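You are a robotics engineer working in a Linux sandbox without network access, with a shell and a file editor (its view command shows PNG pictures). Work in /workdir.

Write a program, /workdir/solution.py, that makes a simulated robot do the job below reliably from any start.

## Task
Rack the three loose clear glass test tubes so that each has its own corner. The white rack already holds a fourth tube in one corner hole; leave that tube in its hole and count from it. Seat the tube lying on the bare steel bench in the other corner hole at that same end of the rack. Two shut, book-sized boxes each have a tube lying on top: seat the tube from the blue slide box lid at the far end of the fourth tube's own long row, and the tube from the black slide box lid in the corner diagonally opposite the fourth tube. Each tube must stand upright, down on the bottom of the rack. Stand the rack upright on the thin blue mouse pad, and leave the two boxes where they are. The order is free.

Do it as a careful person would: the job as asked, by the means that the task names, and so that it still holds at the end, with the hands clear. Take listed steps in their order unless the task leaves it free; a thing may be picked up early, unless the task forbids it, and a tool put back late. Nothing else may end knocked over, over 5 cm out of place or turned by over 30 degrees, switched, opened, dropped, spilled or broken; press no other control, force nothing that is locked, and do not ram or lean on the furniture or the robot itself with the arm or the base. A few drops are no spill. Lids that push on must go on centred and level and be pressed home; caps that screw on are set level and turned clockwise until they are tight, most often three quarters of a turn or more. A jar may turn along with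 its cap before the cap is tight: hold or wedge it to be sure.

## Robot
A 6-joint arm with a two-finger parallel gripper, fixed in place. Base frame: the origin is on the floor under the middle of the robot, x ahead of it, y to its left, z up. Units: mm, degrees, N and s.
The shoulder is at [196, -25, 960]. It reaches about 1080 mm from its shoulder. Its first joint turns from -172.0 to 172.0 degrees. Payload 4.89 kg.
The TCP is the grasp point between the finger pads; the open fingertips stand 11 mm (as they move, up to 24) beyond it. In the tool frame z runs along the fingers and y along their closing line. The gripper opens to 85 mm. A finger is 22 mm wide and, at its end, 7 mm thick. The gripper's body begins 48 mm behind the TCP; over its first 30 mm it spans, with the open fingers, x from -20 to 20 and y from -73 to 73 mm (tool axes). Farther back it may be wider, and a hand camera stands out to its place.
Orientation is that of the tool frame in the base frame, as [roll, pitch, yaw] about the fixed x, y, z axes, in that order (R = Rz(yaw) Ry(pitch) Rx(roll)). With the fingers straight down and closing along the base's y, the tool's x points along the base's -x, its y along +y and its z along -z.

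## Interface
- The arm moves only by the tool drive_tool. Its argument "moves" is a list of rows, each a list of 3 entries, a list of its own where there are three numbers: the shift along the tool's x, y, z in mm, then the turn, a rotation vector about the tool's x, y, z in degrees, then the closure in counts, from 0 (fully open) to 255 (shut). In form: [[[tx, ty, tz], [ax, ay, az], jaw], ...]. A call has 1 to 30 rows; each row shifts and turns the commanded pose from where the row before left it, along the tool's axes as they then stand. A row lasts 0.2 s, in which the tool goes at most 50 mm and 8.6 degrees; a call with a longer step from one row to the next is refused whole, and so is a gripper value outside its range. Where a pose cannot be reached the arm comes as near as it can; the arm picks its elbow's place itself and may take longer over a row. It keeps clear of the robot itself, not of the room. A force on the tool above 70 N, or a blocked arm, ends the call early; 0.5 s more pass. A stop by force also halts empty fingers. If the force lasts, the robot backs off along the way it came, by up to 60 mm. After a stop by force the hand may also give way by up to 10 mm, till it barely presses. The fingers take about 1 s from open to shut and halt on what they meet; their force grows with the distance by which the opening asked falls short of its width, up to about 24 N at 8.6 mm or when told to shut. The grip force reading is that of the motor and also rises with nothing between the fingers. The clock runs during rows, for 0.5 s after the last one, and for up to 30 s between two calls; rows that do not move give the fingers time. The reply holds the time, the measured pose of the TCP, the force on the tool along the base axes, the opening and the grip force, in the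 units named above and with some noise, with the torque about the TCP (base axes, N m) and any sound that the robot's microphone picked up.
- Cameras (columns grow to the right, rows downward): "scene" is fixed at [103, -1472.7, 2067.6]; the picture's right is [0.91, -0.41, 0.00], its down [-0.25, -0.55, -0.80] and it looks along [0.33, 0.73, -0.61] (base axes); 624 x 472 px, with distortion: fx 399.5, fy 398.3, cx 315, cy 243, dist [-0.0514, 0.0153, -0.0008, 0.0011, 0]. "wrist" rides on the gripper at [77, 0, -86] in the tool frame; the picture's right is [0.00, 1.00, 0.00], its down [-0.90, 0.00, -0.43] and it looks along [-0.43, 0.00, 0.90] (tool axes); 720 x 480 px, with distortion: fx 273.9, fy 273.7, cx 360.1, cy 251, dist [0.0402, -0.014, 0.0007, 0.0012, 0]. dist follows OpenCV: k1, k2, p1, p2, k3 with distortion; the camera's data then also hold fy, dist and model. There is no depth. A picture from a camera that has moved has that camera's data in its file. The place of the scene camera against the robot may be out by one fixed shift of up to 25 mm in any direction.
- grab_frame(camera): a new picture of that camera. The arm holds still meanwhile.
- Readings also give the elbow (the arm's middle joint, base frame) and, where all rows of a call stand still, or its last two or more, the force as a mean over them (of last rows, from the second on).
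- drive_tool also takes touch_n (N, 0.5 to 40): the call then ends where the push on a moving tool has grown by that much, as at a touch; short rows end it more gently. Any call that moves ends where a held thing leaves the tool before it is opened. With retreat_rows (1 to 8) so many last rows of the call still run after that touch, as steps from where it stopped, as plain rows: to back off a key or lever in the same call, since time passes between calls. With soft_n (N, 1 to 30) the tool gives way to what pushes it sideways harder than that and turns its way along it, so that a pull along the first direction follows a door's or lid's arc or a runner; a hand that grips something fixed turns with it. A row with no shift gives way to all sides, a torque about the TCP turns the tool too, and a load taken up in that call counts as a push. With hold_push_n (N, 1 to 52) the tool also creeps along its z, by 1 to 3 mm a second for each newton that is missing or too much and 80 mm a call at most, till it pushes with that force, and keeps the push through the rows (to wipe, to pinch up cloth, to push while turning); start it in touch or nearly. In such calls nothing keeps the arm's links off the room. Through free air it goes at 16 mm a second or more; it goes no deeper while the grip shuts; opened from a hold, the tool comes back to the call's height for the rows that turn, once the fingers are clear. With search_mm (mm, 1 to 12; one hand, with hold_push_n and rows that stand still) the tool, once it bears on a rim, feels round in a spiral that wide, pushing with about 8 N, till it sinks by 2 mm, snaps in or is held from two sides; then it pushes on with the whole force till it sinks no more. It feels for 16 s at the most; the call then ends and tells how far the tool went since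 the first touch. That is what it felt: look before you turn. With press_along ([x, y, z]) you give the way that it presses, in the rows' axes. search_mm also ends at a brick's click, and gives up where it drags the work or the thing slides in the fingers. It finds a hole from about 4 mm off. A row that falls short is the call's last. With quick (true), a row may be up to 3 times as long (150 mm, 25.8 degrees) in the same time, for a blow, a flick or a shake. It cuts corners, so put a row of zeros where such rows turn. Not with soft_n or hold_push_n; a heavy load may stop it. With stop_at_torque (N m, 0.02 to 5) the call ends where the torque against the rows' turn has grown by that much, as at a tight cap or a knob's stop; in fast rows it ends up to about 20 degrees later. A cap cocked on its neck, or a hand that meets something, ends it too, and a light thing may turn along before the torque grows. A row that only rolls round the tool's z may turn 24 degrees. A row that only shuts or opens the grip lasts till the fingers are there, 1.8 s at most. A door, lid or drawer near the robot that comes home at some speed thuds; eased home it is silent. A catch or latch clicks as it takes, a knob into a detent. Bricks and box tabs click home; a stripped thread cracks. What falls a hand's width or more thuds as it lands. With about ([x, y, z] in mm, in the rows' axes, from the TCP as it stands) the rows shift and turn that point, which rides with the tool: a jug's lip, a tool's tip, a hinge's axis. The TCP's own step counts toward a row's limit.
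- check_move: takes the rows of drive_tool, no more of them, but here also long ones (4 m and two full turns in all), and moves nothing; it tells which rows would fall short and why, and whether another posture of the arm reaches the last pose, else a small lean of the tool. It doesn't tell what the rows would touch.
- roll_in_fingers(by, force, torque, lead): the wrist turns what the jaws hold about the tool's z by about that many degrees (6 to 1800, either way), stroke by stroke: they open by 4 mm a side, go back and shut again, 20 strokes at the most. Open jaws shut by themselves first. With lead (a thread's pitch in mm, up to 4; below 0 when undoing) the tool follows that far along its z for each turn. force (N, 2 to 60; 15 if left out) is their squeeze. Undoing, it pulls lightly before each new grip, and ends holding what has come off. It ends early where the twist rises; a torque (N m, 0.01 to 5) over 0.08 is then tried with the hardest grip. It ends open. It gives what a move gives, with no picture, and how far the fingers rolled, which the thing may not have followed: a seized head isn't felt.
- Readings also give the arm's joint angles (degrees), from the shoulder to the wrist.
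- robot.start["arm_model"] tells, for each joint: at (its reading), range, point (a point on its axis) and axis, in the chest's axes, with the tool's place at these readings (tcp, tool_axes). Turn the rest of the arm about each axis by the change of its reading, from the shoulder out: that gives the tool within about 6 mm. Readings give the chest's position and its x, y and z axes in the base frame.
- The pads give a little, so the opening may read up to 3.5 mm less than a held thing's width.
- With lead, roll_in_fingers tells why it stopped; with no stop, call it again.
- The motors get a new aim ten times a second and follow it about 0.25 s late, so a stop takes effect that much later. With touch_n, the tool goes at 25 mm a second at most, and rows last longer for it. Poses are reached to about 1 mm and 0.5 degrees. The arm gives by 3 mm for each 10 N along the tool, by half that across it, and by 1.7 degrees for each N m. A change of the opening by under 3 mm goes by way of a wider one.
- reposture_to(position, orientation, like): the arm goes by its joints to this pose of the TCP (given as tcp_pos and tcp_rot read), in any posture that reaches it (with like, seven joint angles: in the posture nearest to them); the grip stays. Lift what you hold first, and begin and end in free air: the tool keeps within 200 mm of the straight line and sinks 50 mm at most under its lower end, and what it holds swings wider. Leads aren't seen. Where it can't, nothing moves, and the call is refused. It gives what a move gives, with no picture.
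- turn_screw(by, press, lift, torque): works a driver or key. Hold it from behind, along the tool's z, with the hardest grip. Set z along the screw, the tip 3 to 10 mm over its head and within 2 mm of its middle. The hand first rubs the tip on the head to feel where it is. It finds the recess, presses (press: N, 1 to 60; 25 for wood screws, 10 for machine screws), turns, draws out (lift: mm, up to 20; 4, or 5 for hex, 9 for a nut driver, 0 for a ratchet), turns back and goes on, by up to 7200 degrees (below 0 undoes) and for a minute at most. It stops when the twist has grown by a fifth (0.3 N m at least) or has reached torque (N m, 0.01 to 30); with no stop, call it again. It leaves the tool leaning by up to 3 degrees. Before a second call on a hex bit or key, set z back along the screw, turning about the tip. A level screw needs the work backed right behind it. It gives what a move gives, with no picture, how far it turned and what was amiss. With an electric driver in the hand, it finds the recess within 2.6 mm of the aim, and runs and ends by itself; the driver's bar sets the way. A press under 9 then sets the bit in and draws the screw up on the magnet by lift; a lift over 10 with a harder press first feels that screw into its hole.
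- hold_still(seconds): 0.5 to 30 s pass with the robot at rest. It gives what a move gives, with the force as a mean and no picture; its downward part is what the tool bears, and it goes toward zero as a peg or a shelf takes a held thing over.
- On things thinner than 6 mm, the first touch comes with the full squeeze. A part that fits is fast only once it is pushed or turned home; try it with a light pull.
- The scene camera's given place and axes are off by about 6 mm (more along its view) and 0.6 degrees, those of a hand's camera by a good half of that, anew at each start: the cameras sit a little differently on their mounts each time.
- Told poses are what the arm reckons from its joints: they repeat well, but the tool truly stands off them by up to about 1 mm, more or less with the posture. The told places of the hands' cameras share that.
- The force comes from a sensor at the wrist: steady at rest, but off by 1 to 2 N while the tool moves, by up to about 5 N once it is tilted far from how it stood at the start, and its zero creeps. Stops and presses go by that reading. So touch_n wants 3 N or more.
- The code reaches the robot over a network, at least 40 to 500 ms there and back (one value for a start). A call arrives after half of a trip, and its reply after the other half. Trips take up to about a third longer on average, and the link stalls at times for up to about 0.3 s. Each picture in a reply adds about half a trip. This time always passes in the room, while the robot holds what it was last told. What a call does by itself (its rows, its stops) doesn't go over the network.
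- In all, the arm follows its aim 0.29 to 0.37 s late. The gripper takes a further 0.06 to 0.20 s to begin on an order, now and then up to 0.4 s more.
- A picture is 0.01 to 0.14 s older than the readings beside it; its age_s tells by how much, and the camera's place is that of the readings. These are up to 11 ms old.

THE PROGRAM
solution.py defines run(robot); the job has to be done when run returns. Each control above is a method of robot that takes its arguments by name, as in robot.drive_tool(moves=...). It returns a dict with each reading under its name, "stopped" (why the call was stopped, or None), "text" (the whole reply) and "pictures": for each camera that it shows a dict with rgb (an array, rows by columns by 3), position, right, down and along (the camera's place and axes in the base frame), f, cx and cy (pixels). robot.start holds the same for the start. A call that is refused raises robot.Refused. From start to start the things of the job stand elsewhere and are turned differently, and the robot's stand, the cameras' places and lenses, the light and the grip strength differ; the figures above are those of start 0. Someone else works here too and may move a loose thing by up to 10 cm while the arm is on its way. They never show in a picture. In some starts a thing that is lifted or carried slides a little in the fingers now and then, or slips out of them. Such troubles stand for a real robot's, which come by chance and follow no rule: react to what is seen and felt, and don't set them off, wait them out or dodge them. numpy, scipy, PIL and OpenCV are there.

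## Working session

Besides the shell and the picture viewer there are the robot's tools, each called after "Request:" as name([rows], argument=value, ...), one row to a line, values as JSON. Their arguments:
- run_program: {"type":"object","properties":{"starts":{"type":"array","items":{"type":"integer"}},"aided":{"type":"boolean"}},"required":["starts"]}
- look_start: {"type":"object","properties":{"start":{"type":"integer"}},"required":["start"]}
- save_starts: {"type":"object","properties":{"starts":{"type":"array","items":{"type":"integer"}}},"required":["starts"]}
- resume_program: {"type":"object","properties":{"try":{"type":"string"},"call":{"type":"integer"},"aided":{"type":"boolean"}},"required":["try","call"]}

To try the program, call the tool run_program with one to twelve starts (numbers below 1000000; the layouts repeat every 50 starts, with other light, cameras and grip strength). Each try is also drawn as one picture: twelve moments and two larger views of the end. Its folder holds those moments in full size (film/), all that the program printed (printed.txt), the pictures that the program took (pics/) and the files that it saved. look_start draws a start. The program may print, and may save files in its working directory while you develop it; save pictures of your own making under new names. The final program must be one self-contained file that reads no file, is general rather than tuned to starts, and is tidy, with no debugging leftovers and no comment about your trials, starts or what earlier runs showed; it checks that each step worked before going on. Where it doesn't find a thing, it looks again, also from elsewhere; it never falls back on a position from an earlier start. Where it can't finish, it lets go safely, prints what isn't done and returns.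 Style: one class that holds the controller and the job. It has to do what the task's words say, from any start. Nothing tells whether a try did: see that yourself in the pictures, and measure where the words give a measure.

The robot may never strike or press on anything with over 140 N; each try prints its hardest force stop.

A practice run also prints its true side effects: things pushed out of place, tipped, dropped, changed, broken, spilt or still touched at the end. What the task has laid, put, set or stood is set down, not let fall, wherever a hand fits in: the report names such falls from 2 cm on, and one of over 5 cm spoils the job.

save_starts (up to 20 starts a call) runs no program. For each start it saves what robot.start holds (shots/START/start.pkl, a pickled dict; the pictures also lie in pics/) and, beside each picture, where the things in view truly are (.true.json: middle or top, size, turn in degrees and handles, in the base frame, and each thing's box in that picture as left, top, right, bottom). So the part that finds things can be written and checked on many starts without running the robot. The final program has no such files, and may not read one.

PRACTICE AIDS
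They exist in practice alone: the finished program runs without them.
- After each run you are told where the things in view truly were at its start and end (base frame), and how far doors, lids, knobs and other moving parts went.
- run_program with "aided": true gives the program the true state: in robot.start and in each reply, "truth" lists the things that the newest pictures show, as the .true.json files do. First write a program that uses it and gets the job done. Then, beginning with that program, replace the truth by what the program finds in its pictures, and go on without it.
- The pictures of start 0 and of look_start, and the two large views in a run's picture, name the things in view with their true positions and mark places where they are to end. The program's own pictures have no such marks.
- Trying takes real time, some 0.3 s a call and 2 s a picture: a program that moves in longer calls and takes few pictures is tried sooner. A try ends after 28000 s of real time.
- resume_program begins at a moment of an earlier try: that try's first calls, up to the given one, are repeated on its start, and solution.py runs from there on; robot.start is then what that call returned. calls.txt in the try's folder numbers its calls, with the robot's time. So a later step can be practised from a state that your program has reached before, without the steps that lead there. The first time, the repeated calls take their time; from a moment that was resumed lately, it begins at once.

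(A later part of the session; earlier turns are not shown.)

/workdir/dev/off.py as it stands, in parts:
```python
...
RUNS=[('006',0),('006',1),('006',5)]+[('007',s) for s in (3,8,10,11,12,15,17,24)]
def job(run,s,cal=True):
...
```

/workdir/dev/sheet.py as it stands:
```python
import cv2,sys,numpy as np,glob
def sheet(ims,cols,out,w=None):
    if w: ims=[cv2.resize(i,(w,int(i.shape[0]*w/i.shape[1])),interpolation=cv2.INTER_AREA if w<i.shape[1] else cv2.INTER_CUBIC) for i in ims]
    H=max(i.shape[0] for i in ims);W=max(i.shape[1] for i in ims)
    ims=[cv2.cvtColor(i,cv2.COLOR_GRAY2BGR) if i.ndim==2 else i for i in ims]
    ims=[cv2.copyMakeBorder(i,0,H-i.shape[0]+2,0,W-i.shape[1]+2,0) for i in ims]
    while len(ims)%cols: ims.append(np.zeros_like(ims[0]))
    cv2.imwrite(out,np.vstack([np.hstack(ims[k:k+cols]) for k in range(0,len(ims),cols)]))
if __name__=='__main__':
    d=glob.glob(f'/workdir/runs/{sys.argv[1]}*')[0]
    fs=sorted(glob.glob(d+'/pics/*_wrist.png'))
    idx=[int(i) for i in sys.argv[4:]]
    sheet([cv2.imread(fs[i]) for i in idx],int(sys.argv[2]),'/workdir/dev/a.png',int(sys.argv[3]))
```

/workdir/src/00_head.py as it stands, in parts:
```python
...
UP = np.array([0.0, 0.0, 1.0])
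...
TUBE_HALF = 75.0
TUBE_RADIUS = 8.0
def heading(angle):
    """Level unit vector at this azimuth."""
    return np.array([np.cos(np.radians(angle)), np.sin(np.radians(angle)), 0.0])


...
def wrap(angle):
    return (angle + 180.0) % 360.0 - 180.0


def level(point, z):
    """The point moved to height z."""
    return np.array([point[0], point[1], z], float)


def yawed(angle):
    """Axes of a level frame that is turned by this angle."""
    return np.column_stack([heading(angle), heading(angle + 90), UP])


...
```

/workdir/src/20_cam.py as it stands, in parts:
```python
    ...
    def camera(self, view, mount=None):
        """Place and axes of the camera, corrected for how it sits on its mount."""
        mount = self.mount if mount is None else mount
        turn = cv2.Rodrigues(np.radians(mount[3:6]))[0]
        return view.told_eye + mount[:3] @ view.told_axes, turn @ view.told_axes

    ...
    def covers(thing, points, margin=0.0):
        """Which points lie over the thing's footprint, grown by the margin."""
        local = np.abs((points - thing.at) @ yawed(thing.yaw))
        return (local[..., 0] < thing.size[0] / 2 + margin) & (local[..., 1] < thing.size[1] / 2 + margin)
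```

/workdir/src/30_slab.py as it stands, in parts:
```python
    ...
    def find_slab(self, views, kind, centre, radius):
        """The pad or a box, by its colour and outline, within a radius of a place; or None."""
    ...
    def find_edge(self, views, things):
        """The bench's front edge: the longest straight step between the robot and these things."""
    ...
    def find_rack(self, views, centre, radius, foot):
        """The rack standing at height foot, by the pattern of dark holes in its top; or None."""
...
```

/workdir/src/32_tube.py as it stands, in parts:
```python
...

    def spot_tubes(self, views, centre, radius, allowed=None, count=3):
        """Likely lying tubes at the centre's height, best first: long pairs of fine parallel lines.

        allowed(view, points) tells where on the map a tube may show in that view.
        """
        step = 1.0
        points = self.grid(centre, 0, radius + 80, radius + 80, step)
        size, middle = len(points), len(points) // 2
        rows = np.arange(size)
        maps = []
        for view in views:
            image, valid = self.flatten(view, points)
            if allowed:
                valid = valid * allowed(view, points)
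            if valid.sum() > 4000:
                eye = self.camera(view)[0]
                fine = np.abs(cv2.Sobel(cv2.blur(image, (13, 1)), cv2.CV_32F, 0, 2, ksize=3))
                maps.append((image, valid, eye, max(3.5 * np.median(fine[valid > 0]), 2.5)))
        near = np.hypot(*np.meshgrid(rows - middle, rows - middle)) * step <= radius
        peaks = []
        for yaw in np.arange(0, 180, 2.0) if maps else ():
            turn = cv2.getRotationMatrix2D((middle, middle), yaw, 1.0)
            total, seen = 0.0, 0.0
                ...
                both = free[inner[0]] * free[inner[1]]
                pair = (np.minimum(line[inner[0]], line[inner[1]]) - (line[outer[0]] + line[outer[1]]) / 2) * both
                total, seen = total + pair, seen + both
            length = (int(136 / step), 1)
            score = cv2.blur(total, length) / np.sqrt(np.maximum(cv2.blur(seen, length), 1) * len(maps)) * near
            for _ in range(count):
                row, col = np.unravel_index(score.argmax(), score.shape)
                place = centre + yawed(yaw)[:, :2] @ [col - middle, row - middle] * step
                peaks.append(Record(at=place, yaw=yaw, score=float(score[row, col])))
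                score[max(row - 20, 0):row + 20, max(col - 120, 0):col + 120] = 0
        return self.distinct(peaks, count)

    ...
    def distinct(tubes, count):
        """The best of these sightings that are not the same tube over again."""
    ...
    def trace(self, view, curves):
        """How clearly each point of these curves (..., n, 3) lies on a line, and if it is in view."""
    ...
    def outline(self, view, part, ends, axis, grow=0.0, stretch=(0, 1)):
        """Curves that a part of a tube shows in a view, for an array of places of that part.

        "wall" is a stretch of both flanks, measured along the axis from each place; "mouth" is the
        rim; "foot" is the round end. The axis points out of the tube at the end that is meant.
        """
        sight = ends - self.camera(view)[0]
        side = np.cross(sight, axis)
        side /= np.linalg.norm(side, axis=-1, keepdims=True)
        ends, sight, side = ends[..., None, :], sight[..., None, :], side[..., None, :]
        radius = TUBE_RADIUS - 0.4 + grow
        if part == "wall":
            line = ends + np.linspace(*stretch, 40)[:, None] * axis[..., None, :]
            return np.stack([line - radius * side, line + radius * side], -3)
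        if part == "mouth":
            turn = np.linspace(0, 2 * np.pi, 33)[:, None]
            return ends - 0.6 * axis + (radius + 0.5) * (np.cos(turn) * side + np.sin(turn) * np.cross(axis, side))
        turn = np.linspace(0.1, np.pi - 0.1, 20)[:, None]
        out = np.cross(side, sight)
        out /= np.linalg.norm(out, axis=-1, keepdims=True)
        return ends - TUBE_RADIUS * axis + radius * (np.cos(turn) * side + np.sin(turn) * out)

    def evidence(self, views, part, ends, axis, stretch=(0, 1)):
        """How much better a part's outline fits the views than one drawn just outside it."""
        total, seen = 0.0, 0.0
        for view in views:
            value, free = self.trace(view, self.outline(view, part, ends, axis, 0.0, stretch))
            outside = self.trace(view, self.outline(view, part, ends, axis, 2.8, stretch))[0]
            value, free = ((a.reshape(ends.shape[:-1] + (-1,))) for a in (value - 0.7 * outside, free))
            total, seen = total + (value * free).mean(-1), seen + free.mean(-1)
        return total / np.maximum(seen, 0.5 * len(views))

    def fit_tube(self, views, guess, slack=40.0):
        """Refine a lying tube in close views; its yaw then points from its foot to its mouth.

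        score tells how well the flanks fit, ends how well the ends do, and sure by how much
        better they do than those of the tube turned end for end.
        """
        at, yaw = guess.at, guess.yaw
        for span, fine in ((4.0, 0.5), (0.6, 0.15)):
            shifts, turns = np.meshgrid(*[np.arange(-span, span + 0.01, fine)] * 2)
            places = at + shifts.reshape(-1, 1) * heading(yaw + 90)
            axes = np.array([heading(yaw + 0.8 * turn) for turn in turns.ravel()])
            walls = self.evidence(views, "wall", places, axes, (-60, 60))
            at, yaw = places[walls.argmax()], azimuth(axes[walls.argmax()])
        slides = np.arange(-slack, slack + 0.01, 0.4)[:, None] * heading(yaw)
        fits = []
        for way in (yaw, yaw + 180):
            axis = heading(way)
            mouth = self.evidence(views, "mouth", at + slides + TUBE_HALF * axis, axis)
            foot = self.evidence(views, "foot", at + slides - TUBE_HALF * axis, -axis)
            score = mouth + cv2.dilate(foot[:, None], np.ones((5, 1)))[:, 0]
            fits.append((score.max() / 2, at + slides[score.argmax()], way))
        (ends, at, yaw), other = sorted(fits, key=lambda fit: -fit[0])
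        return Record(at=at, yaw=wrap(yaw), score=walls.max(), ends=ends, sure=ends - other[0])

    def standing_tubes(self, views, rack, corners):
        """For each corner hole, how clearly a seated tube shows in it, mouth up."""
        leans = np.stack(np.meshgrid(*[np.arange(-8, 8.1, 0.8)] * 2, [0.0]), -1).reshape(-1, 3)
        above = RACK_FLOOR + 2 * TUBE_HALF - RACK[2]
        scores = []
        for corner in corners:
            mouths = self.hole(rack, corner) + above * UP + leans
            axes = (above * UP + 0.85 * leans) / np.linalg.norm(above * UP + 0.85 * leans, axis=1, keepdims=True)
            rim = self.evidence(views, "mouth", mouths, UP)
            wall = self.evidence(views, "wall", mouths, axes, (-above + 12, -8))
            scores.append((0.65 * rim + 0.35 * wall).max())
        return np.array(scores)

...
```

View /workdir/dev/a.png

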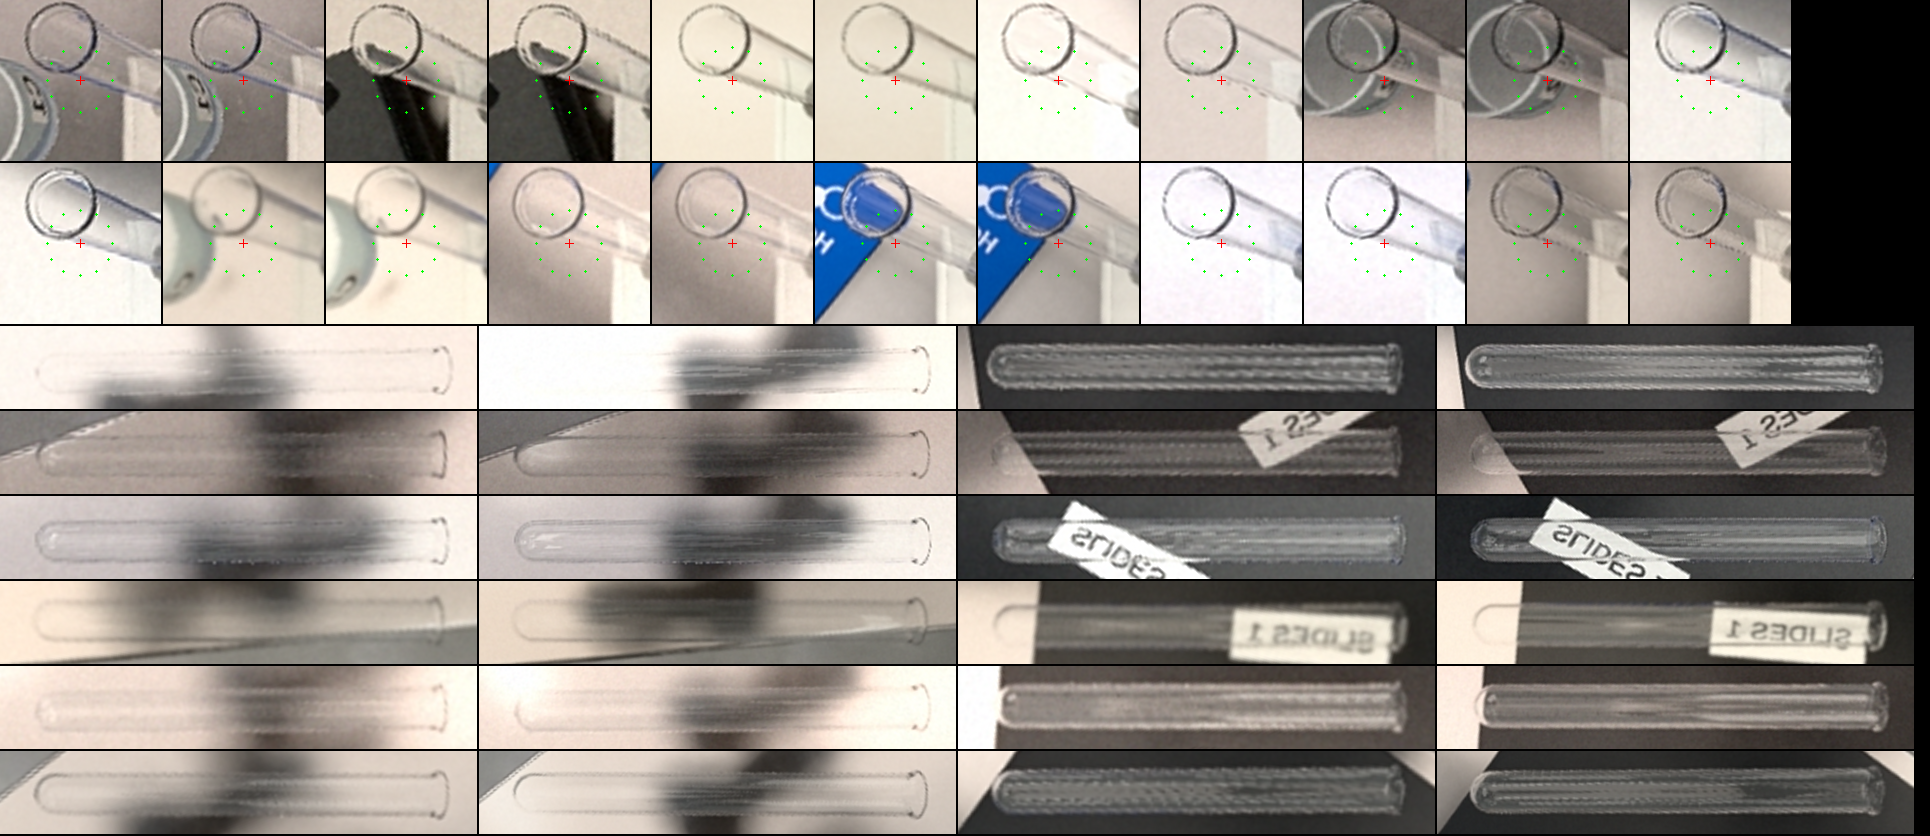

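```bash
cd /workdir/src; python3 - <<'E'
s=open('32_tube.py').read()
s=s.replace('''    def spot_tubes(self, views, centre, radius, allowed=None, count=3):
        """Likely lying tubes at the centre's height, best first: long pairs of fine parallel lines.

        allowed(view, points) tells where on the map a tube may show in that view.
        """
''','''    def shows(self, view, points, support):
        """Which map points have the bare top of a support behind them in a view (None: the bench)."""
        eye = self.camera(view)[0]

        def behind(z):
            return eye + (points - eye) * (z - eye[2]) / (points[0, 0, 2] - eye[2])

        if support is None:
            clear = (behind(self.bench) - self.edge.at) @ self.edge.inward > -4
        else:
            clear = self.covers(support, behind(self.top(support)), -3)
        for thing in self.things.values():
            if thing is not support and self.top(thing) > self.top(support):
                for z in np.linspace(thing.at[2], self.top(thing), 1 + int(thing.size[2] / 10)):
                    clear &= ~self.covers(thing, behind(z), 4)
        return clear

    def top(self, thing):
        return self.bench if thing is None else thing.at[2] + thing.size[2]

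    def spot_tubes(self, views, support, centre, radius, count=3):
        """Likely tubes lying on a support near a place, best first: long pairs of fine parallel lines."""
        centre = level(centre, self.top(support) + TUBE_RADIUS)
''')
s=s.replace('''            if allowed:
                valid = valid * allowed(view, points)
''','''            valid = valid * self.shows(view, points, support)
''')
s=s.replace("Record(at=place, yaw=yaw, score=float(score[row, col]))","Record(at=place, yaw=yaw, support=support, score=float(score[row, col]))")
s=s.replace("return Record(at=at, yaw=wrap(yaw), score=walls.max(), ends=ends, sure=ends - other[0])","return Record(at=at, yaw=wrap(yaw), support=guess.support, score=walls.max(), ends=ends,\n                      sure=ends - other[0])")
s=s.replace('''            outside = self.trace(view, self.outline(view, part, ends, axis, 2.8, stretch))[0]
''','''            gap = max(2.5, 4.5 * np.linalg.norm(ends[0] - view.told_eye) / view.focal[0])
            outside = self.trace(view, self.outline(view, part, ends, axis, gap, stretch))[0]
''')
s=s.replace("radius = TUBE_RADIUS - 0.4 + grow","radius = TUBE_RADIUS - 0.3 + grow").replace("(radius + 0.5) *","(radius + 0.6) *")
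s=s.replace("""np.arange(-8, 8.1, 0.8)] * 2, [0.0]), -1).reshape(-1, 3)
""","""np.arange(-15, 15.1, 0.6)] * 2, [0.0]), -1).reshape(-1, 3)
        leans = leans[np.linalg.norm(leans, axis=1) <= 15]
""")
s=s.replace("axes = (above * UP + 0.85 * leans) / np.linalg.norm(above * UP + 0.85 * leans, axis=1, keepdims=True)","axes = UP + leans / (2 * TUBE_HALF)")
open('32_tube.py','w').write(s)
E
cd ../dev; cat > t_tube.py <<'E'
from off import *
np.set_printoptions(precision=0,suppress=True,linewidth=200)
def d(a,t,sym=180):
    e=(a.at-t.at)@yawed(t.yaw);return f"[{e[0]:.0f} {e[1]:.1f} {(a.yaw-t.yaw+sym/2)%sym-sym/2:.1f}]{a.score:.2f}"
for run,s in RUNS:
    j,V,T=job(run,s);t=time.time()
    S={k:j.find_slab(V['survey'],k,j.base,1020) for k in ('pad','blue','black')}
    j.edge=j.find_edge(V['survey'],list(S.values()));j.things=S
    C=[(-1,-1),(-1,1),(1,-1),(1,1)]
    r=j.find_rack(V['rack'],T['rack'].at,20,850);r.yaw=T['rack'].yaw+(r.yaw-T['rack'].yaw+90)%180-90;S['rack']=r
    print(s,'4th',*[j.standing_tubes(v,r,C)*100 for v in (V['rack'][:1],V['rack'])],end=' ')
    for vs in (V['survey'],V.get('low'),V['survey']+V.get('low',[])):
        if not vs: continue
        c=[];t0=time.time()
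        for u in (-400,-200,0,200,400):
            c+=j.spot_tubes(vs,None,j.edge.at+heading(45)*u+j.edge.inward*110,150)
        c=j.distinct(c,3);print('|',d(c[0],T['bench']),f'{c[1].score:.2f}',end=' ')
    print(round(time.time()-t0,1))
    for k,n in enumerate(('bench','blue','black')):
        t=T[n];z=858.2 if n=='bench' else 892.2;t.at[2]=z
        own=lambda vs:[v for v in vs if np.linalg.norm((v.told_eye-t.at)[:2])<90]
        v1,v2,v3=own(V['tube1']),own(V['tube2']),own(V.get('tube3',[]))
        c=j.spot_tubes(v1,S.get(n),t.at+[20,20,0],90)
        o=[]
        for vs in (v2,v3):
            if vs: f=j.fit_tube(vs,c[0]);o.append(d(f,t,360)+f' e{f.ends:.2f} s{f.sure:.2f}')
        cs=j.spot_tubes(V['survey'],S.get(n),S[n].at,100) if n!='bench' else c
        print('  ',n,d(cs[0],t),f'{cs[1].score:.2f} |',d(c[0],t),f'{c[1].score:.2f} |',*o)
E
python3 t_tube.py
```

```text
0 4th [68. 18. 20. 21.] [63. 18. 21. 21.] | [-5 0.4 0.0]0.56 0.10 | [-5 0.4 0.0]0.56 0.10 11.2
   bench [-4 0.6 0.0]0.69 0.05 | [-4 0.6 0.0]0.69 0.05 | [1 -0.2 0.3]0.61 e0.45 s0.18
   blue [11 0.5 0.0]0.47 0.11 | [-7 0.8 -2.0]0.59 0.15 | [2 -0.7 -0.8]0.62 e0.49 s0.16
   black [-5 -2.1 -1.0]0.55 0.20 | [3 0.3 -1.0]0.65 0.10 | [0 0.8 -0.1]0.61 e0.60 s0.22
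1 4th [67. 26. 23. 20.] [66. 24. 22. 19.] | [4 1.1 0.0]0.59 0.07 | [4 1.1 0.0]0.59 0.07 12.0
   bench [1 2.4 0.0]0.61 0.09 | [1 2.4 0.0]0.61 0.09 | [3 0.6 -0.4]0.60 e0.46 s0.12
   blue [24 -0.7 0.0]0.63 0.16 | [-4 -0.6 0.0]0.65 0.17 | [2 -1.0 -0.7]0.64 e0.41 s0.13
   black [-56 -0.6 0.0]0.61 0.30 | [2 -0.7 0.0]0.73 0.16 | [0 -0.6 -0.4]0.65 e0.63 s0.30
5 4th [72. 22. 34. 26.] [70. 21. 25. 24.] | [1 0.3 0.0]0.70 0.21 | [1 0.3 0.0]0.70 0.21 11.7
   bench [-1 0.0 0.0]0.84 0.18 | [-1 0.0 0.0]0.84 0.18 | [1 0.2 -0.9]0.60 e0.56 s0.20
   blue [10 0.1 -1.0]0.39 0.17 | [4 0.5 -1.0]0.87 0.21 | [0 0.5 -0.6]0.84 e0.69 s0.31
   black [15 -2.5 -1.0]0.43 0.28 | [15 -0.5 1.0]0.43 0.12 | [2 0.7 -0.2]0.54 e0.61 s0.29
3 4th [77. 18. 17. 19.] [73. 18. 18. 19.] | [12 1.6 -1.0]0.58 0.08 | [-10 0.9 1.0]0.81 0.17 | [10 1.6 -1.0]0.65 0.06 19.3
   bench [13 2.1 -1.0]0.71 0.08 | [13 2.1 -1.0]0.71 0.08 | [1 1.4 0.6]0.52 e0.24 s0.01 [-0 0.9 -0.3]0.55 e0.40 s0.22
   blue [0 1.4 0.0]0.57 0.15 | [-6 0.6 0.0]0.88 0.20 | [0 0.6 -0.2]0.77 e0.59 s0.26 [-3 0.7 0.0]0.78 e0.54 s0.28
   black [10 0.5 1.0]0.52 0.27 | [-1 0.0 1.0]0.89 0.19 | [-1 -0.1 0.4]0.77 e0.53 s0.22 [-1 -0.3 0.5]0.75 e0.61 s0.31
8 4th [60. 22. 25. 25.] [56. 19. 23. 24.] | [11 1.8 0.0]0.44 0.06 | [9 0.8 0.0]0.58 0.07 | [10 1.8 0.0]0.50 0.05 19.7
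   bench [13 1.2 0.0]0.52 0.06 | [13 1.2 0.0]0.52 0.06 | [0 0.8 0.1]0.48 e0.45 s0.10 [0 1.7 -0.1]0.53 e0.41 s0.20
   blue [-6 1.5 -1.0]0.54 0.18 | [-8 1.9 -1.0]0.76 0.18 | [1 1.8 -0.5]0.70 e0.49 s0.15 [0 1.6 -0.3]0.70 e0.45 s0.19
   black [15 -0.8 3.0]0.25 0.07 | [12 1.0 -1.0]0.62 0.17 | [1 -0.0 -0.4]0.64 e0.51 s0.25 [0 -0.0 -0.3]0.60 e0.45 s0.22
10 4th [66. 18. 24. 22.] [65. 15. 21. 23.] | [10 2.1 -1.0]0.67 0.12 | [-9 1.7 1.0]0.75 0.24 | [-9 1.7 1.0]0.68 0.23 19.7
   bench [4 1.5 1.0]0.75 0.16 | [4 1.5 1.0]0.75 0.16 | [1 1.5 0.9]0.63 e0.53 s0.22 [0 2.4 0.1]0.55 e0.40 s0.18
   blue [-7 0.9 0.0]0.72 0.16 | [-7 0.2 0.0]0.74 0.21 | [2 0.5 -0.6]0.64 e0.50 s0.14 [2 0.6 -0.3]0.64 e0.55 s0.23
   black [31 -0.0 1.0]0.55 0.27 | [8 1.1 -1.0]0.64 0.16 | [0 1.3 -0.3]0.56 e0.51 s0.09 [-1 0.8 0.3]0.65 e0.52 s0.21
11 4th [67. 19. 21. 22.] [66. 16. 19. 21.] | [4 -2.0 -2.0]0.24 0.10 | [-8 0.3 0.0]0.29 0.09 | [-4 -0.7 0.0]0.24 0.07 19.5
   bench [-29 3.5 -6.0]0.14 0.06 | [-29 3.5 -6.0]0.14 0.06 | [5 1.9 175.3]0.46 e0.26 s0.04 [-53 6.8 -4.7]0.43 e0.20 s0.01
   blue [6 -0.1 -1.0]0.47 0.17 | [14 -0.4 -1.0]0.69 0.18 | [0 -0.2 -0.4]0.73 e0.51 s0.21 [-2 -0.2 -0.4]0.70 e0.51 s0.22
   black [1 -0.4 -2.0]0.35 0.12 | [16 0.8 0.0]0.58 0.10 | [2 0.6 0.4]0.58 e0.51 s0.22 [0 0.5 0.0]0.59 e0.49 s0.28
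12 4th [61. 21. 18. 24.] [61. 21. 17. 26.] | [2 0.5 -1.0]0.49 0.12 | [-8 0.9 1.0]0.62 0.15 | [-4 0.6 -1.0]0.52 0.18 17.2
   bench [2 1.1 -1.0]0.64 0.12 | [2 1.1 -1.0]0.64 0.12 | [2 1.0 -1.2]0.58 e0.39 s0.07 [0 -0.0 -0.6]0.50 e0.43 s0.24
   blue [8 0.1 -1.0]0.35 0.08 | [4 -0.3 -1.0]0.68 0.16 | [1 -0.3 0.2]0.62 e0.59 s0.28 [1 -0.1 0.2]0.61 e0.54 s0.31
   black [11 -0.5 1.0]0.53 0.10 | [9 -0.3 -1.0]0.82 0.12 | [2 -0.4 0.1]0.76 e0.54 s0.23 [1 -0.3 -0.0]0.79 e0.53 s0.20
15 4th [66. 20. 21. 24.] [66. 20. 21. 21.] | [7 0.5 1.0]0.69 0.20 | [4 1.5 1.0]0.81 0.20 | [5 0.6 1.0]0.72 0.25 16.6
   bench [10 1.0 1.0]0.83 0.18 | [10 1.0 1.0]0.83 0.18 | [1 -0.2 0.2]0.59 e0.46 s0.13 [-1 -0.1 0.3]0.62 e0.42 s0.13
   blue [9 -1.9 -1.0]0.59 0.21 | [3 -1.3 -1.0]0.76 0.22 | [-2 -1.2 0.5]0.71 e0.44 s0.11 [1 -1.2 0.2]0.73 e0.51 s0.23
   black [3 0.4 -1.0]0.46 0.18 | [5 -0.1 -1.0]0.81 0.19 | [-1 -0.6 0.2]0.77 e0.52 s0.20 [-0 -0.4 -0.4]0.71 e0.52 s0.26
17 4th [69. 24. 17. 20.] [68. 22. 19. 19.] | [13 -0.4 -1.0]0.77 0.12 | [13 -1.4 -1.0]0.60 0.08 | [13 -0.4 -1.0]0.69 0.09 16.6
   bench [-9 -0.4 -1.0]0.50 0.11 | [-9 -0.4 -1.0]0.50 0.11 | [3 -1.3 -1.1]0.63 e0.53 s0.23 [1 -0.4 -0.8]0.47 e0.36 s0.17
   blue [-8 -0.0 0.0]0.32 0.19 | [-15 0.7 0.0]0.63 0.18 | [2 1.0 -0.4]0.58 e0.48 s0.14 [2 1.8 0.3]0.59 e0.50 s0.22
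   black [14 -1.9 -1.0]0.55 0.27 | [13 -0.6 -1.0]0.68 0.19 | [2 -1.0 -0.5]0.68 e0.54 s0.21 [0 -0.8 -0.5]0.66 e0.46 s0.19
24 4th [62. 21. 22. 20.] [57. 20. 22. 21.] | [-6 0.0 1.0]0.55 0.06 | [-9 0.3 -1.0]0.71 0.22 | [-7 0.0 1.0]0.62 0.07 16.5
   bench [-7 0.7 1.0]0.72 0.08 | [-7 0.7 1.0]0.72 0.08 | [1 -0.6 0.5]0.57 e0.55 s0.24 [-0 -1.3 -0.3]0.65 e0.47 s0.22
   blue [-8 1.4 0.0]0.54 0.15 | [-10 1.3 0.0]0.70 0.15 | [1 1.3 0.4]0.61 e0.53 s0.16 [-0 1.3 0.4]0.59 e0.57 s0.34
   black [-5 0.8 -1.0]0.64 0.25 | [-1 -0.0 -1.0]0.80 0.19 | [2 -0.2 -0.3]0.69 e0.60 s0.19 [-1 -0.2 -0.5]0.64 e0.53 s0.21
```

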